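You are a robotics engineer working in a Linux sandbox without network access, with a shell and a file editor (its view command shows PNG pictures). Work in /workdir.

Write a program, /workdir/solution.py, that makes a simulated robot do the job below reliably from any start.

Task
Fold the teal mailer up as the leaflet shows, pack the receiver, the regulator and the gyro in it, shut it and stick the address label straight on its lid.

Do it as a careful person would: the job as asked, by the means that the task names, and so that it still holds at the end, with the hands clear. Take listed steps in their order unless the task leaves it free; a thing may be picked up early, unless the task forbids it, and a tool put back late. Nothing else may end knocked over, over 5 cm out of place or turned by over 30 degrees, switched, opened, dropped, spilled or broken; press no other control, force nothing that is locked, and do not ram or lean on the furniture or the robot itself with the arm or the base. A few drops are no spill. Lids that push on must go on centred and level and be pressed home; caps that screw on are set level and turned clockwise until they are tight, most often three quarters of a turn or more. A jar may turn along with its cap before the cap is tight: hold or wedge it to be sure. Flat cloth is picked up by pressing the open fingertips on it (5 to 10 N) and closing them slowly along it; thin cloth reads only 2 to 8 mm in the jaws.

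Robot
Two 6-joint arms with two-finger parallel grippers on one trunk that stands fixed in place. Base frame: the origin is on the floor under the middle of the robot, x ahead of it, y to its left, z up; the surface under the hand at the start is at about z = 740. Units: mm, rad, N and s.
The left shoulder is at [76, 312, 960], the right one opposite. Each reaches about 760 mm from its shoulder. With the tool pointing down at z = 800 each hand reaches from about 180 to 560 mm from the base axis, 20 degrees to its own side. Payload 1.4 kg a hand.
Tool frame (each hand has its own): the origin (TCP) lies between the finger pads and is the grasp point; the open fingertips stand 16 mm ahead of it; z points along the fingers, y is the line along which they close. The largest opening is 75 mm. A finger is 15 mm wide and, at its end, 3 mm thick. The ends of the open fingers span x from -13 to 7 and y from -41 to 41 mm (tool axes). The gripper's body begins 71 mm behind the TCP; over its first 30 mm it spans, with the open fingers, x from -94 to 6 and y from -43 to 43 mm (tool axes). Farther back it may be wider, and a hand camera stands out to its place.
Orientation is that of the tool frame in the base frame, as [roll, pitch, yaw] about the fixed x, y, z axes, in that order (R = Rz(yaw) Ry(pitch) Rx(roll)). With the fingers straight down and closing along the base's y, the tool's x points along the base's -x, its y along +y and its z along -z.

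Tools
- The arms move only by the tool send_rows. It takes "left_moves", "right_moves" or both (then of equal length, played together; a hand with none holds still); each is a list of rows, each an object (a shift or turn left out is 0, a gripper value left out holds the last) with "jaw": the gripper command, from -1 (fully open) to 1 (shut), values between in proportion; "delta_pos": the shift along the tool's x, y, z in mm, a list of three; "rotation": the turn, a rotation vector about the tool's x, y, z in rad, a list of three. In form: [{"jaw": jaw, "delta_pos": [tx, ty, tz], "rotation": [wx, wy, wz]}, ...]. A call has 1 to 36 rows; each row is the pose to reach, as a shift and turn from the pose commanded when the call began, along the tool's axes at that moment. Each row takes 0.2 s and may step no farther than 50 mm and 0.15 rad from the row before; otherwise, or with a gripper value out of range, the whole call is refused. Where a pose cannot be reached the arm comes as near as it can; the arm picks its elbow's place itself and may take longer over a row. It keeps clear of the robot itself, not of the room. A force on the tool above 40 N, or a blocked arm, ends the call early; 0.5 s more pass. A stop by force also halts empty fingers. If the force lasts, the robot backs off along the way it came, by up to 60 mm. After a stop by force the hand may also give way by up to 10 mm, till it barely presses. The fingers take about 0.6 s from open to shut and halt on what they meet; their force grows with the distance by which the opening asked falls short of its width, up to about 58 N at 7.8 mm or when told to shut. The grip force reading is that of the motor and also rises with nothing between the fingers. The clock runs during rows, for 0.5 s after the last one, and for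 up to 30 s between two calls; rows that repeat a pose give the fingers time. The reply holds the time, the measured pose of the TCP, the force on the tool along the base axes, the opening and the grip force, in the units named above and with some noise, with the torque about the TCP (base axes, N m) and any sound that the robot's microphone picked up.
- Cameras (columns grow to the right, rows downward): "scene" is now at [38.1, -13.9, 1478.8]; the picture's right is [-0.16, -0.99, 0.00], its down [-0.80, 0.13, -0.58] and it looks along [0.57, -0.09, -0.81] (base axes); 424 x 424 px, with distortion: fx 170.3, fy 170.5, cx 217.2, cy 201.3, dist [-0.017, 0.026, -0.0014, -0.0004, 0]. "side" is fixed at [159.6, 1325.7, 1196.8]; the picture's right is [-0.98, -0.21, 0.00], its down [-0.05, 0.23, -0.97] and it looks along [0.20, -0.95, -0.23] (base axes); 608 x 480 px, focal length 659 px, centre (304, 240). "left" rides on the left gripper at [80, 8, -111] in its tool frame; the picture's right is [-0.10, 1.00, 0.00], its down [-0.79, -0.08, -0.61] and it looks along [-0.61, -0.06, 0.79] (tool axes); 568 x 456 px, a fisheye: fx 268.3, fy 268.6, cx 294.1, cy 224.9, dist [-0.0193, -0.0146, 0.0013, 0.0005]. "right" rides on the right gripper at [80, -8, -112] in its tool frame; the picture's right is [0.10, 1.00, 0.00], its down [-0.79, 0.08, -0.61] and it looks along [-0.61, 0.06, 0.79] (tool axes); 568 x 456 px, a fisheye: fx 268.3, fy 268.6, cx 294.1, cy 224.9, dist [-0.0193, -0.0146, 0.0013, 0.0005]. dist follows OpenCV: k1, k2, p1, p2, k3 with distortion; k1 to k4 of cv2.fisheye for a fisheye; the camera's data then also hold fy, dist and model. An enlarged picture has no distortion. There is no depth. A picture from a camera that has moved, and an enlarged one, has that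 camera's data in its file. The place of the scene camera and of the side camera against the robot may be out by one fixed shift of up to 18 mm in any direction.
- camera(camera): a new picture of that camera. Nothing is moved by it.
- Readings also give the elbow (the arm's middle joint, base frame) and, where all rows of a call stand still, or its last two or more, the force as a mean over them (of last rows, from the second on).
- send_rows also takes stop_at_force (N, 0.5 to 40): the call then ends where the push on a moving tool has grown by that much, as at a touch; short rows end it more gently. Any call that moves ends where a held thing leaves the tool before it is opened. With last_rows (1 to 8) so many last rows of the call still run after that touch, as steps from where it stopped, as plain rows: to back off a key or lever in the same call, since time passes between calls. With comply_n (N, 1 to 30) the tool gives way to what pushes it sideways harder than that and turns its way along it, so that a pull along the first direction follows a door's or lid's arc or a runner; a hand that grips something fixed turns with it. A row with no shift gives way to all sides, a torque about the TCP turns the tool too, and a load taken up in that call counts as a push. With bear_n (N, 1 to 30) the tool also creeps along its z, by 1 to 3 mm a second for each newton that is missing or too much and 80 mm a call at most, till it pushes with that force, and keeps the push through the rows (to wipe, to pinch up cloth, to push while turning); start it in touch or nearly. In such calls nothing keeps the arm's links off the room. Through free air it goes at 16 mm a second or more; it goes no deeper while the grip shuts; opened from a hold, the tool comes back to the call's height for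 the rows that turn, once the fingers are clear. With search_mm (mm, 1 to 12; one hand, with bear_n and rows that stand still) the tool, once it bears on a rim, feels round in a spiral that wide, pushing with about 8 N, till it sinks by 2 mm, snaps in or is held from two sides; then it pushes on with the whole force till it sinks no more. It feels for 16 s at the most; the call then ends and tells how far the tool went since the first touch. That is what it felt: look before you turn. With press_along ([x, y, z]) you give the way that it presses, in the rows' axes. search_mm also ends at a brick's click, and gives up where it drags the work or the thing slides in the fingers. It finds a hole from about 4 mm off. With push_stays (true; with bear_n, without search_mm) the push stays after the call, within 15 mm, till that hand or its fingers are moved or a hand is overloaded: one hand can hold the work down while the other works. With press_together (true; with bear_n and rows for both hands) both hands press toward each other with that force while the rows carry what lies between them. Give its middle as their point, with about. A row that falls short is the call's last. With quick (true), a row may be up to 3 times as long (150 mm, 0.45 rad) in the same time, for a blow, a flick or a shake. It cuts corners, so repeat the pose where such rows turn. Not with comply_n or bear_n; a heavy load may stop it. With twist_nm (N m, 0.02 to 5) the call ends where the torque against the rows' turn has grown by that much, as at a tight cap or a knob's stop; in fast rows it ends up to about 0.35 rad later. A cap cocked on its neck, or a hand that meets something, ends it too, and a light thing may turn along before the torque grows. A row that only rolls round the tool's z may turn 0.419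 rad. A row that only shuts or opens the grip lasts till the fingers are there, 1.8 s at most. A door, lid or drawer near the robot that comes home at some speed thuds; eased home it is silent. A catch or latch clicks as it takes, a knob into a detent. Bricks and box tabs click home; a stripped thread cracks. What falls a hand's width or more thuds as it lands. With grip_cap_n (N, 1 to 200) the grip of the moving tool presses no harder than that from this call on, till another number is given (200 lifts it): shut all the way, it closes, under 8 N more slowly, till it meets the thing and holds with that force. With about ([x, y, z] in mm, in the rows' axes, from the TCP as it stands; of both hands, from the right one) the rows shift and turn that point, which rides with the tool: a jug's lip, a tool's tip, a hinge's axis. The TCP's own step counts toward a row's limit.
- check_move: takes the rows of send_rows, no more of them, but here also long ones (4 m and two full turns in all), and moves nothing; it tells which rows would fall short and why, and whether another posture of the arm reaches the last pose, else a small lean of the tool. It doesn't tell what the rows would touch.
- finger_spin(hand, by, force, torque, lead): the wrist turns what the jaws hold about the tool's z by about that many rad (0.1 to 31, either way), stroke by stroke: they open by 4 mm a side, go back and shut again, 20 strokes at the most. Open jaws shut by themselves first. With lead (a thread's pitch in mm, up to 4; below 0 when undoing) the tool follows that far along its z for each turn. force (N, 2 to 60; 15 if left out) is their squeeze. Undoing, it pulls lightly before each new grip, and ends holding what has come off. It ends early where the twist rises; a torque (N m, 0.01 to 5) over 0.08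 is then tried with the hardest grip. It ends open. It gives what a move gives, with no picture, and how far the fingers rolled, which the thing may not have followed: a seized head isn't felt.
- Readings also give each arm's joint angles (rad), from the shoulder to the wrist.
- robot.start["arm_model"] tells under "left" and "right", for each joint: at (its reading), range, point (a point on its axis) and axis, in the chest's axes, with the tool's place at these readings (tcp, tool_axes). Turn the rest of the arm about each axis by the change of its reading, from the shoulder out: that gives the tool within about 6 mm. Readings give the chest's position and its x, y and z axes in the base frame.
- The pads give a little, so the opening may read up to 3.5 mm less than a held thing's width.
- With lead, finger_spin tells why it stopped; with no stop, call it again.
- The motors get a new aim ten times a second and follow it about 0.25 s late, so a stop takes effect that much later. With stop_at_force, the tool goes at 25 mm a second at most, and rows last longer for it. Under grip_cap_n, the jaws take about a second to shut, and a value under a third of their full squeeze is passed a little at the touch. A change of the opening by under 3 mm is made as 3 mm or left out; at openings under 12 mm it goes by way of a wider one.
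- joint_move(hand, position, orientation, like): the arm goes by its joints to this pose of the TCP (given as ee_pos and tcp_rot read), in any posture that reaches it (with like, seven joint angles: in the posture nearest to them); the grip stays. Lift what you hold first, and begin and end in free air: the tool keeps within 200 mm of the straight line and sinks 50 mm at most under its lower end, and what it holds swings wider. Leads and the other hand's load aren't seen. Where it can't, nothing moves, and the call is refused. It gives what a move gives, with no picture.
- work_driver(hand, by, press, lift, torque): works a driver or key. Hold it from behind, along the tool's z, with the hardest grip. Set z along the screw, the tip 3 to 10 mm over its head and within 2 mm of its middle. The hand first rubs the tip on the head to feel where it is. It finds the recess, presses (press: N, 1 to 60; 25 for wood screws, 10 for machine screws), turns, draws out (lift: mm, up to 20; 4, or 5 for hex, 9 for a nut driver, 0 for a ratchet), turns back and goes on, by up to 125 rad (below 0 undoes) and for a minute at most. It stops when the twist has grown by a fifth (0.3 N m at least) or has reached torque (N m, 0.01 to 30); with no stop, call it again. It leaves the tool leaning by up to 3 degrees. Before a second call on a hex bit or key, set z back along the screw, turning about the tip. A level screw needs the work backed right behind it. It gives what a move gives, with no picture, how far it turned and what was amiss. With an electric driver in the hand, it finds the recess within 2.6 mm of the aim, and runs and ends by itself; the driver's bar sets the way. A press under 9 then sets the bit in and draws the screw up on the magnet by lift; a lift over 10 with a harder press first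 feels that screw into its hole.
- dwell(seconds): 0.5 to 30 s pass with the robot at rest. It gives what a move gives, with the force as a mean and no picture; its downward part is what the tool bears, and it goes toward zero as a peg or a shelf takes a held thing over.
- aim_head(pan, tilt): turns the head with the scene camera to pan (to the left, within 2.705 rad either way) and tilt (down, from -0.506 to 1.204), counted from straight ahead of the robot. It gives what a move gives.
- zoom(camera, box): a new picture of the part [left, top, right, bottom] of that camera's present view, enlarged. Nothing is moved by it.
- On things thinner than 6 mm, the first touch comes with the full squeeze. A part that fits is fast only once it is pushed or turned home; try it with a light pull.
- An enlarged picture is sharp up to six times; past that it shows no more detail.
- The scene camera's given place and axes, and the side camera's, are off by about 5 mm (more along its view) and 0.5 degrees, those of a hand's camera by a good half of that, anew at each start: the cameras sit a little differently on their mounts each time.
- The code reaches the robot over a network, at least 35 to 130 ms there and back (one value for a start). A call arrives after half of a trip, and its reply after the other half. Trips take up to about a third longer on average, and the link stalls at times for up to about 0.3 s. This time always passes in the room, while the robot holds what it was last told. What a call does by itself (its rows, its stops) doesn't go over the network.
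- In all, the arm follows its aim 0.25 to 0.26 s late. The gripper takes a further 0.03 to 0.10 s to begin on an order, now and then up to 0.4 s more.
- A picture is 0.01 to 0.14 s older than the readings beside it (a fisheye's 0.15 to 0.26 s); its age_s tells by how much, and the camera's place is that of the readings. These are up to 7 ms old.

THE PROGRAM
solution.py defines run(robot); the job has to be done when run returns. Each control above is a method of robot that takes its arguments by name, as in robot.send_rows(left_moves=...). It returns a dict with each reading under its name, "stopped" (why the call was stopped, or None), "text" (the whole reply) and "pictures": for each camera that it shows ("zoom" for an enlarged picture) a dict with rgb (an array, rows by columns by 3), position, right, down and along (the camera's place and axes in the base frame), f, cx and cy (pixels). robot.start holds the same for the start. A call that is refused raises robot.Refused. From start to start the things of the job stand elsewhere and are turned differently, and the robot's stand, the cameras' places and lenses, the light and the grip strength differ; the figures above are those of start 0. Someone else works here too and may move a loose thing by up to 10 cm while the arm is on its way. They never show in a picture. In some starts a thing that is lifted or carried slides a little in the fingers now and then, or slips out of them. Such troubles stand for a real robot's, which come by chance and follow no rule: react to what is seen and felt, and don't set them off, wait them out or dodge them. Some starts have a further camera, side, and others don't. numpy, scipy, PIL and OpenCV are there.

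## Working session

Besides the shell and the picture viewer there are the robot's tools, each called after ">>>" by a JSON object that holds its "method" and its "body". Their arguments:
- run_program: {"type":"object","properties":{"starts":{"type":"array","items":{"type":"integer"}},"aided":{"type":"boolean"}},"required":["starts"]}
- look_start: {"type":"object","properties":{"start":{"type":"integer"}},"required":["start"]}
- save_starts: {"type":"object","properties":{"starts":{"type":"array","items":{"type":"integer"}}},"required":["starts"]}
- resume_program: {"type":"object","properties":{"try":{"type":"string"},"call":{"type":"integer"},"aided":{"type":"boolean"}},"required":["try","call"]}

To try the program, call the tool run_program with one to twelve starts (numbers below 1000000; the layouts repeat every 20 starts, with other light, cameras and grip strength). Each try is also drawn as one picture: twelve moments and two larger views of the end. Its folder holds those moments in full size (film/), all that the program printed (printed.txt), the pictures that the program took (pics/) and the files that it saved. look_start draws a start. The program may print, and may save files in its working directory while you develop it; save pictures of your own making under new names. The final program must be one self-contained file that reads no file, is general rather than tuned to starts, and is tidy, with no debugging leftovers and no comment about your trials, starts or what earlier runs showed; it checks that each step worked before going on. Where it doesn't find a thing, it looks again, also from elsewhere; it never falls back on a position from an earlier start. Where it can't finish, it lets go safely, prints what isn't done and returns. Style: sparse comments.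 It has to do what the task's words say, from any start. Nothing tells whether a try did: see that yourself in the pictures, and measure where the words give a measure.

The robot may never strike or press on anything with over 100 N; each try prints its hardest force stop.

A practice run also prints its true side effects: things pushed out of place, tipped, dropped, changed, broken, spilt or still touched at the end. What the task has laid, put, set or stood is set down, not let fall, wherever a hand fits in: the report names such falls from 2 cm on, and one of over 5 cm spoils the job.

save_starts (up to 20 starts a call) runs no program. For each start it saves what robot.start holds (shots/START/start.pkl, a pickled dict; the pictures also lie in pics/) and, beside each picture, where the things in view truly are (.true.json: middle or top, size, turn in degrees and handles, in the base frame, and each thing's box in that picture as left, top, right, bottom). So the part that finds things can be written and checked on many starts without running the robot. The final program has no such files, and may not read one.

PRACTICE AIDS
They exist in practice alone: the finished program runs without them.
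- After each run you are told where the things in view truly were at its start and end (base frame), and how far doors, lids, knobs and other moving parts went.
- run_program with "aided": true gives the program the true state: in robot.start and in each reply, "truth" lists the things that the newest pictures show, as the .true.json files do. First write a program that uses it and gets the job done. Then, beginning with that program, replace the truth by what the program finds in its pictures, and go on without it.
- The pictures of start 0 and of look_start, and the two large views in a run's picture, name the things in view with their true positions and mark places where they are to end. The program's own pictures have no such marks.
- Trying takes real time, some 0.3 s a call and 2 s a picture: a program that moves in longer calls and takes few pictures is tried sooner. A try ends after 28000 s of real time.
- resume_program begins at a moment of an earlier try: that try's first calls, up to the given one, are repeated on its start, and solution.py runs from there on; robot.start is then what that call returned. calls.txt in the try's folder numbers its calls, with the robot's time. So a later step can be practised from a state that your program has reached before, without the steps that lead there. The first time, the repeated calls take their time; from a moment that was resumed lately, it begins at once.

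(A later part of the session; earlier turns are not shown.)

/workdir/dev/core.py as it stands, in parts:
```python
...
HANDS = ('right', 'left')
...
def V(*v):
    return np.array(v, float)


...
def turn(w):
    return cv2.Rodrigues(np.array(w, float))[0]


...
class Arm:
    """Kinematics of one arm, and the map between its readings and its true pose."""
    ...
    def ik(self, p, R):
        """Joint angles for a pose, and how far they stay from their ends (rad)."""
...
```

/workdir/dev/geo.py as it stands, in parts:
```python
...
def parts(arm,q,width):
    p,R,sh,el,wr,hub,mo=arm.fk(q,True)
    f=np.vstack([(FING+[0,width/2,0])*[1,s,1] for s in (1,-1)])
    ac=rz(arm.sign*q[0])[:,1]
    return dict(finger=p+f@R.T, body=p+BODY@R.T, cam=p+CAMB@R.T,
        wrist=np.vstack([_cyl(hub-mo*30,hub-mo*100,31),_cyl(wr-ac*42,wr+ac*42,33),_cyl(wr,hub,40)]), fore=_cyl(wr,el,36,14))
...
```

>>> {"method": "run_program", "body": {"starts": [1,4,9,14], "aided": true}}

```text
start 1: the program ran to its end; ended at 182 s after 86 calls; force stops 0; side effects: none; picture: runs/079_start1/film.png
truly, at the start (base frame, mm): teal mailer middle [237.0, 4.0, 741.0], turned -77.0 degrees; receiver middle [443.0, 393.0, 752.0], turned 61.0 degrees; teal mailer inside top [241.0, 5.0, 743.0], turned -77.0 degrees; regulator middle [510.0, 360.0, 753.0], turned 68.0 degrees; gyro middle [376.0, 426.0, 752.0], turned 70.0 degrees; address label middle [278.0, -338.0, 815.0], turned -98.0 degrees; teal mailer back wall middle [323.0, 23.0, 741.0], turned to -0.0 degrees (shut 90.0, open 0.0); teal mailer right outer wall middle [264.0, -118.0, 741.0], turned to -0.0 degrees (shut 90.0, open 0.0); teal mailer right back ear middle [346.0, -89.0, 741.0], turned to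 0.0 degrees (shut 90.0, open 0.0); teal mailer right wall top middle [271.0, -152.0, 741.0], turned to 0.0 degrees (shut 90.0, open 0.0); teal mailer front wall middle [151.0, -15.0, 741.0], turned to -0.0 degrees (shut 90.0, open 0.0); teal mailer right front ear middle [177.0, -127.0, 741.0], turned to -0.0 degrees (shut 90.0, open 0.0); spares tray middle [443.0, 393.0, 746.0], turned 64.0 degrees; teal mailer lid middle [407.0, 42.0, 741.0], turned to -0.0 degrees (shut 90.0, open 0.0); teal mailer right inner wall middle [279.0, -185.0, 741.0], turned to 0.0 degrees (shut 90.0, open 0.0); teal mailer right lid wing middle [430.0, -60.0, 741.0], turned to 0.0 degrees (shut 90.0, open 0.0)
truly, at the end (base frame, mm): teal mailer middle [357.0, -15.0, 742.0], turned -93.0 degrees; receiver middle [443.0, 393.0, 752.0], turned 61.0 degrees; teal mailer inside top [361.0, -15.0, 743.0], turned -93.0 degrees; regulator middle [510.0, 360.0, 753.0], turned 68.0 degrees; gyro middle [376.0, 426.0, 752.0], turned 70.0 degrees; address label middle [278.0, -338.0, 815.0], turned -98.0 degrees; teal mailer right lid wing middle [434.0, -124.0, 857.0], turned to 1.3 degrees (shut 90.0, open 0.0); teal mailer left lid wing middle [434.0, 83.0, 859.0], turned to 30.4 degrees (shut 90.0, open 0.0); teal mailer right inner wall middle [346.0, -209.0, 742.0], turned to -0.0 degrees (shut 90.0, open 0.0); teal mailer right wall top middle [348.0, -174.0, 742.0], turned to 0.3 degrees (shut 90.0, open 0.0); teal mailer right back ear middle [414.0, -133.0, 771.0], turned to -1.2 degrees (shut 90.0, open 0.0); teal mailer left front ear middle [299.0, 103.0, 771.0], turned to -1.1 degrees (shut 90.0, open 0.0); teal mailer right front ear middle [287.0, -126.0, 771.0], turned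 to -1.1 degrees (shut 90.0, open 0.0); label feeder middle [325.0, -345.0, 777.0], turned -98.0 degrees; teal mailer right outer wall middle [350.0, -140.0, 742.0], turned to 0.2 degrees (shut 90.0, open 0.0); teal mailer left wall top middle [365.0, 145.0, 742.0], turned to -0.1 degrees (shut 90.0, open 0.0)
truly, parts that move: teal mailer back wall turns from 90 (shut) to 0 (open) degrees: -0 at the start, -0 to 139.9 on the way, 117.4 at the end; teal mailer right outer wall turns from 90 (shut) to 0 (open) degrees: -0 at the start, -0 to 2.3 on the way, 0.2 at the end; teal mailer right back ear turns from 90 (shut) to 0 (open) degrees: 0 at the start, -7 to 0.1 on the way, -1.2 at the end; teal mailer right wall top turns from 90 (shut) to 0 (open) degrees: 0 at the start, 0 to 0.5 on the way, 0.3 at the end; teal mailer front wall turns from 90 (shut) to 0 (open) degrees: -0 at the start, -0 to 136.6 on the way, 77.5 at the end; teal mailer right front ear turns from 90 (shut) to 0 (open) degrees: -0 at the start, -3.9 to 2.2 on the way, -1.1 at the end; teal mailer lid turns from 90 (shut) to 0 (open) degrees: -0 at the start, -0.5 to 9.2 on the way, 1.3 at the end; teal mailer right inner wall turns from 90 (shut) to 0 (open) degrees: 0 at the start, 0 to 0 on the way, -0 at the end
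[0.  0.8 0.5] [-0.1  0.1  0.1] 200 0.99 [0.2 0.2 0.3]
left [-0.7 -1.1  1. ] [ 0.2  0.5 -0.3] 187 0.86 [0.2 0.1 0.3]
right [-2.8 -1.5  0.3] [ 0.2  0.4 -0.1] 231 1.0 [0.2 0.1 0.2]
left [-2.7  0.6  0.6] [ 0.   0.3 -0.1] 260 0.88 [0.1 0.1 0.2]
right [ 0.2 -0.7 -1.1] [ 0.3 -0.2 -0.5] 203 1.0 [0.2 0.2 0.2]
left [0.4 0.4 0.2] [-0.3  0.   0.5] 207 1.0 [0.2 0.2 0.3]
head [-10.4   0.4   5.9] [-0.2 -0.1  0.1] 288 0.986301369859636 worst 2.5900049098881204
True
  locate False [0.  0.2] -0.0 {} 288 0.99
corridor -290.0 305.0 597.7128434416046 382.7128434416046
clock 45.1
MARK 39
start (np.float64(0.0), -1, [235.86853651459032, 2.4669959365335985, 740.0], 0)
[45] pried  l 85,181,41 d 2,2,4 F 10,0,6 w61 box -2,2,2 -1 Lw=46
[46] free  l 112,182,51 d -1,1,0 F -2,1,0 w60 box -2,2,2 -1 Lw=20
[48] pinch  l 99,188,26 d 0,-2,-1 F 0,0,-2 w2 box -2,2,2 -1 Lw=55
[52] top  l 99,80,129 d 1,-5,-5 F 1,3,1 w2 box -1,0,5 0 t2 Lw=55 Ro=2 Rfe=2 B=60 L=6
[54] rest  l 102,135,97 d -3,3,2 F 1,-1,1 w2 box 4,1,1 1 Lw=54 B=34 L=7
[55] carried  l 96,131,98 d 3,6,2 F 1,-3,0 w2 box 11,-4,2 2 Lw=53 L=6 B=34
  locate False [ -3.9 -12.9] 2.0 {'back': 35} 263 0.93
[56] located  l 105,139,98 d 3,6,2 F 1,-3,0 w2 box -2,0,2 0 Lw=53 L=6 B=34
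[60] upright  l 109,17,115 d -2,2,2 F 1,3,4 w2 box 3,4,1 2 Lw=39 L=6 B=92
[62] top  l 111,-67,203 d 0,2,-1 F -1,1,-2 w2 box 5,-24,51 2 t60 Lw=28 F=60 Lo=2 B=53
[66] free  l 170,-41,147 d 0,1,3 F 1,0,2 box 3,6,1 2 
  locate False [ 5.3 -4.7] 2.1 {'front': 27, 'back': 39} 275 0.9
[67] located  r 165,-51,151 d -1,0,-1 F -1,0,-1 box -1,1,1 -0 
clock 127.7
MARK 67
[72] over  r 35,17,35 d -1,-2,3 F 0,-6,5 w75 box -1,1,1 -0 F=137 B=42 Lfe=-4 Rfe=-4
[73] free  r 63,-43,103 d 1,-1,0 F 0,0,-2 w75 box -1,1,1 -0 B=42 F=78 Lw=31
  locate False [0.6 0.1] 0.2 {'front': 68, 'back': 42} 207 0.9
[74] located  r 63,-44,103 d 1,-1,0 F 0,0,-2 w75 box -1,0,1 -0 B=42 F=78 Lw=31
[78] tuck  r 60,-73,132 d -4,8,5 F 1,3,0 box -1,0,2 -0 L=6 Lw=30
[79] wall  r 40,23,41 d -3,0,6 F -1,-2,2 box -1,0,2 -0 B=134 L=2 F=78
[80] (8, np.float64(138.0))  r 41,22,33 d -1,0,7 F 0,5,6 box -2,-1,1 -0 B=138 Rbe=-4 Lbe=-4 F=78
[81] (11, np.float64(151.0))  r 45,22,20 d -3,-2,11 F 0,5,9 box -2,-10,1 -2 B=140 Rbe=-7 Lbe=-7
[83] over  r 55,31,-1 d -10,-10,20 F 1,3,5 box -3,-24,2 -6 B=117 Rw=4
[84] free  r 158,110,175 d -2,-1,1 F 0,-4,0 box -5,-28,2 -7 Lw=30
  locate False [-28.7   0.4] -7.4 {'front': 69, 'back': 78} 227 0.88
[86] located  r 194,13,149 d -2,0,1 F 1,2,0 box -2,1,2 0 Lw=30
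clock 181.5
MARK 86
MARK 86

start 4: the program ran to its end; ended at 182 s after 92 calls; force stops 0; side effects: ml box left inner is still touched; picture: runs/079_start4/film.png
truly, at the start (base frame, mm): teal mailer middle [258.0, -112.0, 741.0], turned -104.0 degrees; receiver middle [343.0, 270.0, 752.0], turned -10.0 degrees; teal mailer inside top [262.0, -113.0, 743.0], turned -104.0 degrees; regulator middle [335.0, 195.0, 753.0], turned -3.0 degrees; gyro middle [351.0, 345.0, 752.0], turned -1.0 degrees; address label middle [328.0, -466.0, 815.0], turned -94.0 degrees; teal mailer back wall middle [343.0, -134.0, 741.0], turned to -0.0 degrees (shut 90.0, open 0.0); teal mailer left inner wall middle [306.0, 76.0, 741.0], turned to 0.0 degrees (shut 90.0, open 0.0); teal mailer left wall top middle [297.0, 43.0, 741.0], turned to 0.0 degrees (shut 90.0, open 0.0); teal mailer left back ear middle [370.0, -22.0, 741.0], turned to 0.0 degrees (shut 90.0, open 0.0); teal mailer left outer wall middle [289.0, 9.0, 741.0], turned to -0.0 degrees (shut 90.0, open 0.0); teal mailer lid middle [427.0, -155.0, 741.0], turned to -0.0 degrees (shut 90.0, open 0.0); teal mailer right back ear middle [314.0, -245.0, 741.0], turned to 0.0 degrees (shut 90.0, open 0.0); spares tray middle [343.0, 270.0, 746.0], turned -7.0 degrees; teal mailer front wall middle [173.0, -91.0, 741.0], turned to 0.0 degrees (shut 90.0, open 0.0); teal mailer right outer wall middle [227.0, -234.0, 741.0], turned to -0.0 degrees (shut 90.0, open 0.0)
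truly, at the end (base frame, mm): teal mailer middle [260.0, -112.0, 742.0], turned -103.0 degrees; receiver middle [343.0, 270.0, 752.0], turned -10.0 degrees; teal mailer inside top [264.0, -112.0, 743.0], turned -103.0 degrees; regulator middle [335.0, 195.0, 753.0], turned -3.0 degrees; gyro middle [351.0, 345.0, 752.0], turned -1.0 degrees; address label middle [328.0, -466.0, 815.0], turned -94.0 degrees; teal mailer left inner wall middle [303.0, 78.0, 741.0], turned to 0.1 degrees (shut 90.0, open 0.0); teal mailer left wall top middle [296.0, 44.0, 741.0], turned to -0.1 degrees (shut 90.0, open 0.0); teal mailer left outer wall middle [288.0, 10.0, 742.0], turned to -0.0 degrees (shut 90.0, open 0.0); teal mailer left front ear middle [201.0, 20.0, 742.0], turned to 0.0 degrees (shut 90.0, open 0.0); teal mailer left back ear middle [370.0, -19.0, 742.0], turned to 0.2 degrees (shut 90.0, open 0.0); teal mailer right inner wall middle [216.0, -301.0, 742.0], turned to -0.0 degrees (shut 90.0, open 0.0); teal mailer right wall top middle [224.0, -267.0, 742.0], turned to 0.0 degrees (shut 90.0, open 0.0); teal mailer right outer wall middle [232.0, -233.0, 742.0], turned to 0.0 degrees (shut 90.0, open 0.0); spares tray middle [343.0, 270.0, 746.0], turned -7.0 degrees; teal mailer right back ear middle [319.0, -243.0, 742.0], turned to 0.1 degrees (shut 90.0, open 0.0)
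truly, parts that move: teal mailer back wall turns from 90 (shut) to 0 (open) degrees: -0 at the start, -0.2 to 0.1 on the way, 0 at the end; teal mailer left inner wall turns from 90 (shut) to 0 (open) degrees: 0 at the start, 0 to 0.1 on the way, 0.1 at the end; teal mailer left wall top turns from 90 (shut) to 0 (open) degrees: 0 at the start, -0.1 to 0 on the way, -0.1 at the end; teal mailer left back ear turns from 90 (shut) to 0 (open) degrees: 0 at the start, 0 to 0.2 on the way, 0.2 at the end; teal mailer left outer wall turns from 90 (shut) to 0 (open) degrees: -0 at the start, -0 to -0 on the way, -0 at the end; teal mailer lid turns from 90 (shut) to 0 (open) degrees: -0 at the start, -0 to 0.1 on the way, 0 at the end; teal mailer right back ear turns from 90 (shut) to 0 (open) degrees: 0 at the start, 0 to 0.1 on the way, 0.1 at the end; teal mailer front wall turns from 90 (shut) to 0 (open) degrees: 0 at the start, 0 to 0 on the way, 0 at the end
8
[46] free  r 107,186,58 d 4,-3,-6 F 0,0,-2 w60 box 1,1,2 0 Rw=6
[48] pinch  r 95,188,28 d 4,-1,-3 F 0,0,0 box -2,2,2 1 Rw=7
[52] top  r 96,62,126 d 4,13,-2 F 0,1,0 box -1,2,1 1 
[54] rest  r 94,139,105 d 5,-2,-5 F -1,-2,0 box -1,2,1 1 Rw=7
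[55] carried  r 94,139,107 d 5,-2,-7 F 0,-3,0 box -13,-122,1 -13 Rw=7
  locate False [-1.6  3.6] 1.2 {'back': 36} 23 0.09
  locate True [1.5 1.7] -0.9 {'back': 35} 145 0.62
[58] located  r 94,139,107 d 5,-2,-7 F 0,-3,0 box -13,-122,1 -13 Rw=7
[62] upright  r 106,-12,99 d 2,32,18 F 0,1,0 box -13,-122,2 -13 Rw=7
[64] top  r 107,-61,213 d 4,-3,-12 F 0,0,0 box -13,-122,2 -13 Rw=7
[68] free  r 168,-36,153 d 2,-4,-3 F 0,-1,0 box -13,-122,2 -13 Rw=7
  locate False [3.7 2.2] -1.2 {'front': 28, 'back': 50} 17 0.06
  locate True [ 1.5 -3.2] -1.0 {'front': 11, 'back': 0} 270 0.98
[71] located  r 156,125,153 d 3,-4,-3 F 0,-1,0 box 0,0,2 0 Rw=7
clock 125.3
MARK 71
[72]  ! right hand out of reach, approached as far as the arm can: row 7 (row 7: the arm would meet the robot's body; short by 14.0 mm and 0.035 rad) | stopped in row 7 (right hand): the arm was blocked (arm near the robot's body); the commanded pose is now 
[75]  ! right hand out of reach, approached as far as the arm can: row 3 (row 3: the arm would meet the robot's body; short by 6.0 mm and 0.0 rad)
[76]  ! right hand out of reach, approached as far as the arm can: row 1 (row 1: the arm would meet the robot's body; short by 12.0 mm and 0.017 rad)
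[77] over  r 68,-20,94 d 0,0,0 F 0,1,0 w75 box 0,1,1 0 
[78]  ! right hand out of reach, approached as far as the arm can: row 1 (row 1: the arm would meet the robot's body; short by 18.0 mm and 0.07 rad)
[78] free  r 68,-20,94 d 0,0,0 F 0,0,1 w75 box 0,1,1 0 
  locate False [ 0.2 -0. ] -0.1 {'front': 82, 'back': 0} 171 0.79
[79] located  r 68,-20,94 d 0,0,0 F 0,0,1 w75 box 0,1,1 0 
[83] tuck  r 58,-71,136 d -2,6,1 F 0,2,0 box 0,0,2 0 
[84] wall  r 37,23,45 d 0,0,2 F 0,-1,0 box 0,0,2 0 
[85] (8, np.float64(152.0))  r 49,-8,35 d -12,29,9 F 0,1,0 box 0,0,2 0 
[87] over  r 60,-11,20 d -11,3,13 F -1,0,-1 box 0,0,2 0 
[88] free  r 153,112,179 d 3,-3,-3 F 0,0,0 box 0,0,2 0 Rw=7
[89]  ! right hand out of reach, approached as far as the arm can: row 6 (row 6: the arm would meet the robot's body; short by 14.0 mm and 0.0 rad)
  locate False [-0.7 -0.1] 0.1 {'front': 76, 'back': 86} 95 0.31
  locate True [-0.6 -0.1] 0.1 {'front': 76, 'back': 86} 94 0.32
[92] located  r 172,26,163 d 0,0,0 F 1,0,0 box 0,0,2 0 
clock 181.5
MARK 92
MARK 92

start 9: the program ran to its end; ended at 195 s after 99 calls; force stops 0; side effects: none; picture: runs/079_start9/film.png
truly, at the start (base frame, mm): teal mailer middle [394.0, 142.0, 741.0], turned -101.0 degrees; receiver middle [649.0, 411.0, 752.0], turned -37.0 degrees; teal mailer inside top [398.0, 141.0, 743.0], turned -101.0 degrees; regulator middle [607.0, 350.0, 753.0], turned -30.0 degrees; gyro middle [691.0, 473.0, 752.0], turned -28.0 degrees; address label middle [433.0, -299.0, 815.0], turned -89.0 degrees; teal mailer right front ear middle [286.0, 46.0, 741.0], turned to -0.0 degrees (shut 90.0, open 0.0); teal mailer left inner wall middle [433.0, 332.0, 741.0], turned to 0.0 degrees (shut 90.0, open 0.0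); teal mailer right wall top middle [362.0, -15.0, 741.0], turned to 0.0 degrees (shut 90.0, open 0.0); teal mailer left front ear middle [332.0, 272.0, 741.0], turned to -0.0 degrees (shut 90.0, open 0.0); teal mailer right inner wall middle [355.0, -49.0, 741.0], turned to 0.0 degrees (shut 90.0, open 0.0); teal mailer left wall top middle [426.0, 298.0, 741.0], turned to 0.0 degrees (shut 90.0, open 0.0); teal mailer right outer wall middle [369.0, 19.0, 741.0], turned to -0.0 degrees (shut 90.0, open 0.0); teal mailer left outer wall middle [419.0, 264.0, 741.0], turned to -0.0 degrees (shut 90.0, open 0.0); teal mailer front wall middle [308.0, 159.0, 741.0], turned to 0.0 degrees (shut 90.0, open 0.0); teal mailer right back ear middle [456.0, 12.0, 741.0], turned to 0.0 degrees (shut 90.0, open 0.0)
truly, at the end (base frame, mm): teal mailer middle [353.0, 141.0, 742.0], turned -101.0 degrees; receiver middle [649.0, 411.0, 752.0], turned -37.0 degrees; teal mailer inside top [357.0, 140.0, 743.0], turned -101.0 degrees; regulator middle [607.0, 350.0, 753.0], turned -30.0 degrees; gyro middle [691.0, 473.0, 752.0], turned -28.0 degrees; address label middle [433.0, -299.0, 815.0], turned -89.0 degrees; teal mailer right inner wall middle [315.0, -50.0, 742.0], turned to -0.0 degrees (shut 90.0, open 0.0); teal mailer right wall top middle [322.0, -16.0, 742.0], turned to -0.0 degrees (shut 90.0, open 0.0); teal mailer right outer wall middle [329.0, 18.0, 742.0], turned to 0.0 degrees (shut 90.0, open 0.0); teal mailer right front ear middle [246.0, 45.0, 741.0], turned to 0.0 degrees (shut 90.0, open 0.0); teal mailer left wall top middle [384.0, 297.0, 742.0], turned to -0.1 degrees (shut 90.0, open 0.0); teal mailer left inner wall middle [391.0, 331.0,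 742.0], turned to 0.1 degrees (shut 90.0, open 0.0); teal mailer left outer wall middle [378.0, 263.0, 742.0], turned to -0.0 degrees (shut 90.0, open 0.0); teal mailer left front ear middle [291.0, 270.0, 742.0], turned to 0.0 degrees (shut 90.0, open 0.0); teal mailer right back ear middle [416.0, 11.0, 742.0], turned to 0.1 degrees (shut 90.0, open 0.0); teal mailer left back ear middle [461.0, 236.0, 742.0], turned to 0.0 degrees (shut 90.0, open 0.0)
truly, parts that move: teal mailer right front ear turns from 90 (shut) to 0 (open) degrees: -0 at the start, -0 to -0 on the way, 0 at the end; teal mailer left inner wall turns from 90 (shut) to 0 (open) degrees: 0 at the start, 0 to 0.1 on the way, 0.1 at the end; teal mailer right wall top turns from 90 (shut) to 0 (open) degrees: 0 at the start, 0 to 0 on the way, -0 at the end; teal mailer left front ear turns from 90 (shut) to 0 (open) degrees: -0 at the start, -0 to -0 on the way, 0 at the end; teal mailer right inner wall turns from 90 (shut) to 0 (open) degrees: 0 at the start, 0 to 0 on the way, -0 at the end; teal mailer left wall top turns from 90 (shut) to 0 (open) degrees: 0 at the start, -0.1 to 0 on the way, -0.1 at the end; teal mailer right outer wall turns from 90 (shut) to 0 (open) degrees: -0 at the start, -0 to -0 on the way, 0 at the end; teal mailer left outer wall turns from 90 (shut) to 0 (open) degrees: -0 at the start, -0 to -0 on the way, -0 at the end
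0 0.9925558312630458 worst 3.186431057228646
True
  locate False [-0.  -0.1] 0.0 {} 405 1.0
corridor -255.0 480.0 758.2079031746257 400.0
clock 46.8
MARK 39
start (np.float64(7.0), -1, [340.9138607913946, 137.689720361573, 740.0], 0)
[43] dragged  r 81,12,4 d -1,1,1 F -2,2,2 l -83,14,4 d 2,-1,1 F 0,2,2 box -5,11,1 1 
  locate False [18.5 -1. ] 0.2 {} 295 0.99
[45] located  r 85,-3,67 d -2,-3,0 F -1,-1,-1 box -2,-7,2 1 
[51]  ! left hand out of reach, approached as far as the arm can: row 13 (row 13: the arm would meet the other arm; short by 4.0 mm and 0.0 rad)
[51] pried  l 97,183,18 d 0,0,0 F 10,5,-2 w61 box -2,-7,2 1 Lw=14
[52]  ! right hand out of reach, approached as far as the arm can: row 1 (row 1: the arm would meet the other arm; short by 15.0 mm and 0.052 rad)
[52] free  l 98,184,20 d 0,0,0 F 8,-3,1 w60 box -2,-7,2 1 Lw=17
[54] pinch  l 92,179,32 d 7,7,-7 F 1,5,-2 box -2,-7,2 1 Lw=12
[58] top  l 92,54,131 d 8,21,-7 F 0,2,0 box -2,-7,1 1 
[60] rest  l 94,131,106 d 6,6,-6 F -1,-3,0 box -2,-7,1 1 Lw=12
[61] carried  l 95,128,107 d 4,9,-7 F 1,-3,0 box -140,-47,1 -11 Lw=12
  locate False [-12.3   0.4] -0.4 {'back': 48} 17 0.05
  locate True [3.8 9.3] 0.1 {'back': 0} 356 0.94
[64] located  l -7,174,107 d 6,8,-7 F 0,-3,0 box -1,-7,1 1 Lw=12
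[68] upright  l 102,-17,108 d 5,36,9 F 0,2,0 box -1,-7,2 1 
[70] top  l 109,-66,219 d 2,2,-18 F -1,0,0 box -1,-7,2 1 
[74] free  l 168,-43,161 d 2,3,-11 F 0,0,1 box -2,-7,2 1 
  locate False [-0.3 -0.3] -0.2 {'front': 2, 'back': 66} 185 0.6
  locate True [15.8 -0.1] 5.8 {'front': 2, 'back': 66} 183 0.6
[77] located  r 166,-35,150 d 4,-5,0 F -2,0,0 box -2,-7,2 1 
clock 139.2
MARK 77
[82] over  r 52,54,25 d -18,-39,14 F 1,-1,2 w75 box -2,-7,1 1 
[83] free  r 59,-36,108 d 5,-8,-4 F -1,1,-1 w75 box -2,-7,1 1 
  locate False [-0.2 -0. ] -0.1 {'front': 77, 'back': 0} 223 0.63
  locate True [ 9.  -9.5] 5.1 {'front': 87, 'back': 44} 59 0.22
[86] located  r 59,-36,108 d 5,-8,-4 F -1,1,-1 w75 box -2,-7,1 1 
[90] tuck  r 61,-70,127 d -5,5,10 F -1,2,-1 box -2,-7,2 1 
[91] wall  r 42,24,37 d -5,-1,11 F 2,-2,2 box -2,-7,2 1 
[92] (8, np.float64(178.0))  r 62,1,4 d -20,21,32 F 1,0,1 box -2,-7,2 1 
[94] over  r 65,5,0 d -3,-4,1 F 3,-2,11 box -2,-7,1 1 
[95] free  r 157,114,185 d -1,-4,-9 F -1,2,-1 box -2,-7,2 1 Lw=12
  locate False [-0.  -0.5] -0.1 {'front': 76, 'back': 90} 135 0.34
  locate True [0.1 3.7] -0.1 {'front': 76, 'back': 91} 135 0.34
[99] located  r 188,-36,148 d 2,-4,2 F 0,0,0 box -2,-7,2 1 
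clock 194.0
MARK 99
MARK 99

start 14: the program ran to its end; ended at 186 s after 93 calls; force stops 0; side effects: none; picture: runs/079_start14/film.png
truly, at the start (base frame, mm): teal mailer middle [374.0, -110.0, 741.0], turned -62.0 degrees; receiver middle [519.0, 252.0, 752.0], turned -121.0 degrees; teal mailer inside top [377.0, -108.0, 743.0], turned -62.0 degrees; regulator middle [453.0, 287.0, 753.0], turned -114.0 degrees; gyro middle [586.0, 217.0, 752.0], turned -112.0 degrees; address label middle [410.0, -433.0, 815.0], turned -81.0 degrees; sunscreen middle [315.0, 535.0, 781.0], turned -100.0 degrees; teal mailer front wall middle [296.0, -152.0, 741.0], turned to 0.0 degrees (shut 90.0, open 0.0); teal mailer right front ear middle [352.0, -252.0, 741.0], turned to -0.0 degrees (shut 90.0, open 0.0); teal mailer right outer wall middle [433.0, -220.0, 741.0], turned to -0.0 degrees (shut 90.0, open 0.0); teal mailer right wall top middle [449.0, -251.0, 741.0], turned to 0.0 degrees (shut 90.0, open 0.0); stopwatch middle [314.0, 616.0, 748.0], turned -75.0 degrees; teal mailer right inner wall middle [466.0, -281.0, 741.0], turned to 0.0 degrees (shut 90.0, open 0.0); teal mailer back wall middle [451.0, -68.0, 741.0], turned to -0.0 degrees (shut 90.0, open 0.0); teal mailer right back ear middle [504.0, -170.0, 741.0], turned to 0.0 degrees (shut 90.0, open 0.0); teal mailer left front ear middle [243.0, -50.0, 741.0], turned to -0.0 degrees (shut 90.0, open 0.0)
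truly, at the end (base frame, mm): teal mailer middle [374.0, -112.0, 741.0], turned -61.0 degrees; receiver middle [519.0, 252.0, 752.0], turned -121.0 degrees; teal mailer inside top [377.0, -110.0, 743.0], turned -61.0 degrees; regulator middle [453.0, 287.0, 753.0], turned -114.0 degrees; gyro middle [586.0, 217.0, 752.0], turned -112.0 degrees; address label middle [410.0, -433.0, 815.0], turned -81.0 degrees; label feeder middle [457.0, -425.0, 777.0], turned -81.0 degrees; teal mailer right inner wall middle [467.0, -282.0, 742.0], turned to -0.0 degrees (shut 90.0, open 0.0); teal mailer right wall top middle [450.0, -252.0, 742.0], turned to -0.0 degrees (shut 90.0, open 0.0); teal mailer right outer wall middle [434.0, -222.0, 742.0], turned to 0.0 degrees (shut 90.0, open 0.0); teal mailer left wall top middle [297.0, 28.0, 742.0], turned to -0.5 degrees (shut 90.0, open 0.0); teal mailer left inner wall middle [281.0, 59.0, 741.0], turned to 0.4 degrees (shut 90.0, open 0.0); teal mailer left outer wall middle [314.0, -2.0, 742.0], turned to 0.0 degrees (shut 90.0, open 0.0); teal mailer right front ear middle [353.0, -254.0, 742.0], turned to 0.0 degrees (shut 90.0, open 0.0); teal mailer right back ear middle [505.0, -171.0, 742.0], turned to 0.1 degrees (shut 90.0, open 0.0); teal mailer left front ear middle [243.0, -52.0, 742.0], turned to 0.0 degrees (shut 90.0, open 0.0)
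truly, parts that move: teal mailer front wall turns from 90 (shut) to 0 (open) degrees: 0 at the start, 0 to 0 on the way, 0 at the end; teal mailer right front ear turns from 90 (shut) to 0 (open) degrees: -0 at the start, -0 to -0 on the way, 0 at the end; teal mailer right outer wall turns from 90 (shut) to 0 (open) degrees: -0 at the start, -0 to -0 on the way, 0 at the end; teal mailer right wall top turns from 90 (shut) to 0 (open) degrees: 0 at the start, 0 to 0 on the way, -0 at the end; teal mailer right inner wall turns from 90 (shut) to 0 (open) degrees: 0 at the start, 0 to 0 on the way, -0 at the end; teal mailer back wall turns from 90 (shut) to 0 (open) degrees: -0 at the start, -0 to -0 on the way, 0 at the end; teal mailer right back ear turns from 90 (shut) to 0 (open) degrees: 0 at the start, 0 to 0.1 on the way, 0.1 at the end; teal mailer left front ear turns from 90 (shut) to 0 (open) degrees: -0 at the start, -0 to -0 on the way, 0 at the end
3 [0.2 0.2 0.1]
left [ 1.7  1.  -0.2] [-0.3 -0.   0.3] 249 0.93 [0.2 0.1 0.3]
head [-10.3  -6.6   9.3] [-0.3 -0.3  0.1] 408 0.9975550122224999 worst 3.150517180377377
True
  locate False [0.  0.1] -0.0 {} 411 0.99
corridor -365.0 200.0 699.2844857140576 400.0
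clock 48.4
MARK 39
start (np.float64(0.2110874030642814), -1, [371.783233457952, -107.78675463091498, 740.0], 0)
[45]  ! left hand out of reach, approached as far as the arm can: row 13 (row 13: the arm would meet the other arm; short by 6.0 mm and 0.0 rad) | stopped in row 14 (left hand): the arm was blocked (hand on something outside); the commanded pose is now the m
[45] pried  l 112,177,8 d 0,0,0 F -1,0,0 w60 box 3,1,1 -1 
[46] free  l 102,185,53 d 9,-2,-1 F -4,2,0 w60 box 3,1,2 -1 
[48] pinch  l 83,196,40 d 16,-9,-15 F -1,-1,0 box 3,1,2 -1 
[52] top  l 88,65,127 d 12,10,-3 F 1,0,0 box 3,0,1 -1 
[54] rest  l 92,139,102 d 7,-1,-2 F 0,0,1 box 3,0,1 -1 
[55] carried  l 94,143,106 d 5,-6,-6 F 2,-5,0 box 40,-27,1 28 
  locate False [-22.4  24.7] -1.7 {'back': 60} 28 0.1
  locate True [-0.5 -1.8] -1.3 {'back': 0} 319 0.88
[58] located  l 34,214,106 d 7,-3,-6 F 3,-3,0 box 3,0,1 -1 
[60]  ! right hand out of reach, approached as far as the arm can: row 8 (row 8: the arm would meet the robot's body; short by 9.0 mm and 0.035 rad)
[62] upright  l 115,7,96 d -7,13,21 F -1,0,-1 box 3,0,1 -1 
[64] top  l 103,-67,206 d 8,2,-5 F 1,0,0 box 3,0,1 -1 
[68] free  l 163,-40,151 d 7,0,-1 F 0,0,0 box 4,0,1 -1 
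  locate False [-1.1 -0.2] 0.2 {'front': 2, 'back': 51} 203 0.62
  locate True [10.9 -0.5] -2.9 {'front': 3, 'back': 0} 335 0.96
[71] located  r 171,-55,142 d -1,16,8 F -2,-1,0 box 4,1,1 -1 
clock 129.2
MARK 71
[76] over  r 45,38,23 d -11,-23,15 F 0,-1,1 w75 box 4,1,1 -1 
[77] free  r 64,-53,98 d 0,9,5 F 0,2,0 w75 box 4,1,1 -1 
  locate False [0.1 0.2] -0.0 {'front': 82, 'back': 0} 187 0.64
  locate True [0.1 0.1] -0.0 {'front': 81, 'back': 0} 187 0.64
[80] located  r 64,-53,98 d 0,9,5 F 0,2,0 w75 box 4,1,1 -1 
[84] tuck  r 59,-78,129 d -3,14,8 F 1,3,0 box 4,1,2 0 
[85] wall  r 45,8,28 d -8,15,19 F 0,-3,2 box 4,1,2 0 
[86] (8, np.float64(178.0))  r 53,-6,4 d -9,13,23 F 0,3,5 box 4,1,1 0 
[88] over  r 54,-4,1 d -1,-2,0 F 2,1,13 box 4,1,1 0 
[89] free  r 162,105,90 d -43,-59,68 F 1,2,0 box 4,1,2 0 
  locate False [ 1.3 -1.3] 0.1 {'front': 80, 'back': 88} 124 0.38
  locate True [ 1.2 -1.3] 0.1 {'front': 80, 'back': 88} 124 0.38
[93] located  r 242,3,100 d -52,-43,50 F 0,0,-1 box 5,1,1 0 
clock 185.6
MARK 93
MARK 93
```

```bash
cd /workdir; for s in 4 14; do sed -n '/^start/,$p' runs/079_start$s/printed.txt | head -8 | cut -c1-400; done; python3 - <<'E'
import pickle,numpy as np
L=pickle.load(open('runs/079_start14/log.pkl','rb'))
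for i in (44,45,84,85,86,87,88,89):
    n,k,r=L[i]
    print(i+1,n,{a:(len(b) if isinstance(b,list) else b) for a,b in k.items()},r['clock'],r['stopped'])
    print('   ',' | '.join(l for l in r['text'].split('\n') if not l.startswith(('left_', 'right_', 'clock', 'chest', 'head')))[:700])
E
```

```text
start (np.float64(0.017171236283760914), 1, [257.62839915527235, -112.37792631729471, 740.0], 0)
[45]  ! right hand out of reach, approached as far as the arm can: row 16 (row 16: the arm would meet the other arm; short by 4.0 mm and 0.017 rad)
[45] pried  r 98,181,21 d 0,0,0 F 11,-1,1 w61 box 0,0,2 0 Rw=18
[46] free  r 107,186,58 d 4,-3,-6 F 0,0,-2 w60 box 1,1,2 0 Rw=6
[48] pinch  r 95,188,28 d 4,-1,-3 F 0,0,0 box -2,2,2 1 Rw=7
[52] top  r 96,62,126 d 4,13,-2 F 0,1,0 box -1,2,1 1 
[54] rest  r 94,139,105 d 5,-2,-5 F -1,-2,0 box -1,2,1 1 Rw=7
[55] carried  r 94,139,107 d 5,-2,-7 F 0,-3,0 box -13,-122,1 -13 Rw=7
start (np.float64(0.2110874030642814), -1, [371.783233457952, -107.78675463091498, 740.0], 0)
[45]  ! left hand out of reach, approached as far as the arm can: row 13 (row 13: the arm would meet the other arm; short by 6.0 mm and 0.0 rad) | stopped in row 14 (left hand): the arm was blocked (hand on something outside); the commanded pose is now the m
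[45] pried  l 112,177,8 d 0,0,0 F -1,0,0 w60 box 3,1,1 -1 
[46] free  l 102,185,53 d 9,-2,-1 F -4,2,0 w60 box 3,1,2 -1 
[48] pinch  l 83,196,40 d 16,-9,-15 F -1,-1,0 box 3,1,2 -1 
[52] top  l 88,65,127 d 12,10,-3 F 1,0,0 box 3,0,1 -1 
[54] rest  l 92,139,102 d 7,-1,-2 F 0,0,1 box 3,0,1 -1 
[55] carried  l 94,143,106 d 5,-6,-6 F 2,-5,0 box 40,-27,1 28 
45 send_rows {'left_moves': 23, 'right_moves': 23} 66.2 stopped in row 14 (left hand): the arm was blocked (hand on something outside); the commanded pose is now the measured one
    left hand out of reach, approached as far as the arm can: row 13 (row 13: the arm would meet the other arm; short by 6.0 mm and 0.0 rad) | left joints allow a turn about the tool's z of: [3.142, -1.047] | right joints allow a turn about the tool's z of: [3.142, -1.047] | stops so far: 1 | stopped in row 14 (left hand): the arm was blocked (hand on something outside); the commanded pose is now the measured one
46 send_rows {'left_moves': 11, 'right_moves': 11} 69.1 None
    left joints allow a turn about the tool's z of: [3.142, -1.047] | right joints allow a turn about the tool's z of: [3.142, -1.047] | stops so far: 1
85 send_rows {'right_moves': 11} 171.3 None
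    right joints allow a turn about the tool's z of: [2.618, -1.571] | stops so far: 1
86 send_rows {'right_moves': 3} 172.6 None
    right joints allow a turn about the tool's z of: [2.618, -1.571] | stops so far: 1
87 send_rows {'right_moves': 3} 173.8 None
    right joints allow a turn about the tool's z of: [2.618, -1.396] | stops so far: 1
88 dwell {'seconds': 3} 177.5 None
    stops so far: 1
89 send_rows {'right_moves': 20} 182.1 None
    right joints allow a turn about the tool's z of: [0.175, -1.396] | stops so far: 1
90 send_rows {'right_moves': 14, 'left_moves': 14} 185.6 None
    left joints allow a turn about the tool's z of: [1.92, -2.269] | right joints allow a turn about the tool's z of: [0.175, -1.047] | stops so far: 1
```

```bash
cd /workdir; cat > dev/a1.py <<'E'
import sys; sys.path.insert(0,'/workdir/dev')
exec(open('/workdir/dev/geo.py').read())
import pickle
L=pickle.load(open(sys.argv[1]+'/log.pkl','rb')); h=sys.argv[2]; a=Arm(h)
sent=None
for i,(n,k,r) in enumerate(L):
    if h+'_ee_pos' not in r: continue
    p,R=V(*r[h+'_ee_pos']),Rotation.from_euler('xyz',r[h+'_tcp_rot']).as_matrix()
    if sent is None: sent=p,R
    if h+'_moves' in k:
        m=k[h+'_moves'][-1]; sent=sent[0]+sent[1]@V(*m['delta_pos']),sent[1]@turn(m['rotation'])
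        if r['stopped']: sent=p,R
        if int(sys.argv[3])<=i+1<=int(sys.argv[4]):
            q=a.ik(p,R)[0]; print(i+1,len(k[h+'_moves']),r['clock'],p,sent[0]-p,np.degrees(a.ik(*sent)[0]-q),np.degrees(q),V(*r[h+'_force']),'reach' in r['text'],bool(r['stopped']))
E
python3 dev/a1.py runs/079_start14 right 40 93
```

```text
40 20 53.5 [ 502.3 -104.   825.4] [ 3.8  1.6 -3.7] [-0.1  1.  -0.8 -0.4 -0.5 -0.6] [ 19.6  44.3  79.2  41.6  64.8 -60. ] [-2.9 -0.6  0.5] False False
41 4 55.0 [532.7 -65.8 773.4] [-2.6 -2.7 -9.7] [-0.1  1.3 -0.5  0.4  0.2  0.2] [ 22.6  57.9  66.7  38.6  65.7 -56.8] [1.  0.6 1.5] False False
42 13 58.4 [529.3 -69.5 756.2] [-62.7 -37.1 -75.6] [-0.   7.1  3.8  4.2  3.5  0.4] [ 22.5  59.9  66.6  38.2  66.2 -56.9] [ 0.8 -0.8 20.1] False False
45 23 66.2 [532.8 -63.2 761.4] [0. 0. 0.] [0. 0. 0. 0. 0. 0.] [ 22.9  59.3  66.9  36.9  65.9 -56.9] [1.  0.7 0. ] True True
46 11 69.1 [527.1 -66.  755.5] [-61.5 -38.4 -73.9] [ 0.1  7.2  3.   5.3  4.2 -0. ] [ 22.8  59.3  68.   36.7  65.7 -56.6] [ 3.8 -0.6 19.6] False False
49 16 80.0 [ 398.8 -167.9  770.8] [ 6.1 -2.  -4. ] [-0.3  0.6 -0.  -1.5  0.6 -0.4] [ 19.4  37.9 103.1  44.3  71.2 -93.8] [ 0.  -0.2  0.5] False False
50 12 83.1 [ 397.8 -168.8  757.7] [-16.5 -13.6 -33. ] [-0.3  4.4  2.  -2.7  2.  -0.2] [ 19.3  39.6 103.7  42.2  71.3 -94.1] [ 0.5  0.4 18.1] False False
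54 9 93.2 [ 402.3 -166.8  785.5] [9.  1.7 6.9] [-0.1 -1.3  0.1 -1.4  0.2 -0. ] [ 19.2  36.6 101.3  47.3  70.8 -93.9] [ 0.3 -0.3 -1.4] False False
55 12 96.2 [ 357.7 -204.4  826.4] [5.1 0.2 2.4] [ 0.1 -1.1  0.9 -2.   0.5  0.3] [ 15.4  18.5 118.6  39.5  71.8 -67.8] [ 1.4  0.7 -1. ] False False
59 12 100.0 [ 274.9 -112.5  773.6] [ 7.   2.4 -4.5] [ 0.3  2.4 -0.1 -3.5  1.3 -0.7] [ 39.    9.8 156.1 -11.8  71.9 -82. ] [-0.5 -0.1  0.5] False False
60 13 102.2 [ 273.9 -111.2  760.5] [-53.5 -52.5 -38.6] [-0.1  5.5  2.6  7.5  2.1  1.3] [ 39.5  14.  156.4 -16.3  72.1 -81.5] [-0.3 -0.6  5.7] True False
67 11 126.4 [ 283.2 -119.1  772.4] [-26.1 -28.1 -27. ] [-0.5  4.3  1.1  3.4  1.6 -0. ] [ 36.8  10.9 153.   -6.8  71.5 -84. ] [ 0.4 -0.2 -1.7] False False
68 11 129.2 [ 405.  -291.2  898.2] [-16.4 -16.9 -24.3] [0.7 3.2 0.3 1.7 7.4 2. ] [  -6.    11.3  111.7   54.1   61.6 -117.2] [-1.9  1.  -0.4] False False
72 14 133.4 [ 307.4 -193.5  785.7] [-30.4 -29.7 -25.8] [-2.2  4.2  2.5  0.4  5.8  1.2] [   8.    25.8  125.5   44.4   51.9 -113.4] [-0.6 -0.3  0.7] False False
74 4 138.3 [ 307.6 -193.5  761.2] [-34.6 -33.6 -25.7] [-3.   4.2  2.9  0.4  6.1  0.3] [   8.    30.2  126.4   39.1   51.9 -113.3] [-0.5  0.6  0.2] False False
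75 22 143.4 [ 431.6 -137.3  776.4] [-28.7 -34.8 -47.8] [-1.7  5.7  1.8  0.8  5.8  0.1] [  13.5   41.8   98.5   43.    51.2 -108.4] [-1.8 -0.3  0.1] False False
77 11 149.9 [ 362.1 -197.8  851.2] [-15.3 -24.9 -25.3] [-1.   3.5  0.8  0.6  6.4  2.3] [   6.    26.   106.1   64.3   52.4 -115.9] [1.3 0.9 0.1] False False
81 32 157.8 [ 536.  -204.3  837.8] [-21.4 -25.5 -43. ] [-1.3 -0.4  9.3 -3.7  6.8  1.1] [ -1.5  74.7  27.4  83.1  41.  -36.8] [ 1.9 -0.7 -0.6] False False
83 10 163.7 [538.3 -82.8 817.1] [-28.4 -32.9 -69. ] [-2.  -0.7 15.1 -5.   6.5 -1.5] [ 8.9 84.  20.8 69.9 31.2 -3. ] [-2.8 -1.   1.3] False False
84 20 168.4 [ 339.2 -205.   881.9] [-16.7 -21.  -24.9] [-1.1  3.3  3.2 -1.2  5.5  3.4] [  7.7  41.7  82.5  84.1  62.1 -32.9] [ 3.3  0.9 -0.4] False False
85 11 171.3 [ 407.2 -150.5  780.8] [-30.6 -31.9 -42.3] [-1.8  4.6  4.8 -1.7  5.5  2.5] [ 13.1  67.6  56.5  80.   59.4 -27.4] [-3.1 -1.6  1.7] False False
86 3 172.6 [ 399. -165.  756.] [-37.2 -48.  -51.7] [-2.8  4.7  6.9 -4.2  8.8  0.4] [ 11.5  67.5  62.8  74.3  60.1 -28.9] [2.6 1.3 5.2] False False
87 3 173.8 [ 400.1 -165.9  753. ] [-28.8 -54.9 -78.6] [ -3.2   6.4   7.1 -10.1  11.2  -1.2] [ 10.   66.5  66.1  71.1  56.5 -30.3] [ 2.5  0.7 12.4] False False
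89 20 182.1 [ 541.5 -211.9  839.5] [-24.1 -30.7 -44. ] [-1.6 -1.7 12.  -4.6  7.8  0.2] [ -1.9  75.5  24.3  84.3  42.6 -38.6] [ 2.5  0.  -0.5] False False
90 14 185.6 [ 490.3 -330.7  850.8] [-22.5 -26.8 -23.6] [-1.2 -0.6  5.2 -2.4  8.8  2.4] [-14.9  63.   45.3  86.9  49.3 -54.5] [-0.1 -0.5 -0.8] False False
```

```bash
cd /workdir; cat > dev/a2.py <<'E'
import sys; sys.path.insert(0,'/workdir/dev')
exec(open('/workdir/dev/geo.py').read())
import pickle
for run in sys.argv[2:]:
  L=pickle.load(open(run+'/log.pkl','rb')); A={h:Arm(h) for h in HANDS}; sent={}; W={h:75 for h in HANDS}
  for i,(n,k,r) in enumerate(L):
    if 'left_ee_pos' not in r: continue
    rd={h:(V(*r[h+'_ee_pos']),Rotation.from_euler('xyz',r[h+'_tcp_rot']).as_matrix()) for h in HANDS}
    if not sent: sent=dict(rd)
    if n=='send_rows':
        N=len(k.get('left_moves') or k.get('right_moves')); o=[]
        for j in range(N):
            cur={}
            for h in HANDS:
                cur[h]=sent[h]
                if h+'_moves' in k:
                    m=k[h+'_moves'][j]; cur[h]=sent[h][0]+sent[h][1]@V(*m['delta_pos']),sent[h][1]@turn(m['rotation'])
            if i+1==int(sys.argv[1]):
                P={h:parts(A[h],A[h].ik(*cur[h])[0],W[h]) for h in HANDS}
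                d=min((cKDTree(v).query(u)[0].min(),a,b) for a,u in P['right'].items() for b,v in P['left'].items()); o.append(f'{j+1}:{d[0]:.0f}{d[1][:2]}{d[2][:2]}')
        if o: print(run,' '.join(o[8:]))
        sent=dict(rd) if r['stopped'] else cur
    W={h:r[h+'_gripper_width'] for h in HANDS}
E
python3 dev/a2.py 45 runs/079_start{1,4,14}; python3 dev/a2.py 51 runs/079_start9; grep -n "pry(s" dev/steps_old.py; grep -n "press(" dev/steps_old.py | head
```

```text
runs/079_start1 9:24bofi 10:22fifi 11:19wrfi 12:15wrfi 13:11wrfi 14:11wrfi 15:11wrfi 16:11wrfi 17:11wrfi 18:11wrfi 19:11wrfi 20:12wrfi 21:14wrfi 22:16bofi 23:16bofi
runs/079_start4 9:21bowr 10:17bowr 11:12fiwr 12:7fiwr 13:3fiwr 14:2fiwr 15:2fiwr 16:2fiwr 17:3fiwr 18:2fiwr 19:2fiwr 20:1fiwr 21:1fiwr 22:2bowr 23:2fiwr
runs/079_start14 9:12wrfi 10:9wrfi 11:4wrfi 12:2wrfi 13:1wrfi 14:1wrfi 15:5wrfi 16:7wrfi 17:9wrfi 18:9wrfi 19:10wrfi 20:11wrfi 21:12wrfi 22:13wrfi 23:12bofi
runs/079_start9 9:7bofi 10:8wrbo 11:3wrbo 12:4wrbo 13:4wrbo 14:4wrbo 15:4wrbo 16:3wrbo 17:2wrbo 18:1wrbo 19:2wrbo 20:3wrbo 21:2wrbo 22:1wrbo 23:2bofi
85:    def pry(self, s, panel, edge, R, width, push, lift, top):
257:        self.pry(s, 'inner+', (222, 0, 0), lean(-0.14, 0.25, -90), 40, 10, 3, 70)
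75:    def press(self, s, p, R, jaw, force, via=(), work=None):
108:        self.press(1, (-40, 160, CARD), H, OPEN, 18)
124:        self.press(1, (-55, 0, CARD), ori((0.5, 0.1, -1), (-1, 0, 0)), SHUT, 16, [self.off(1, 28)])
143:        self.press(1, (40, -76, CARD), ori((0.45, 0.35, -1), (-1, 0, 0)), SHUT, 17)
167:        self.press(1, (-55, 30, CARD), lean(0.55, 0, 180), jaw_for(30), 20, work=[at(start + UP * 60, R, OPEN), at(start + UP * 25)])
186:        self.press(1, (-203, 0, CARD), lean(0.55, 0, 180), OPEN, 18, [self.off(1, 28), at((-203, 0, 40))], work=[at((160, -20, 150)), push(75, clear=100)])
397:        def press(l, tilt, width, force):
402:        self.go(s, press(75, 20, 36, 3.5), at(F=FREE), speed=30)
404:        self.go(s, press(80, 5, 50, 3.5), speed=30)
406:        self.go(s, press(90, 5, 60, 4.5), speed=30)
```

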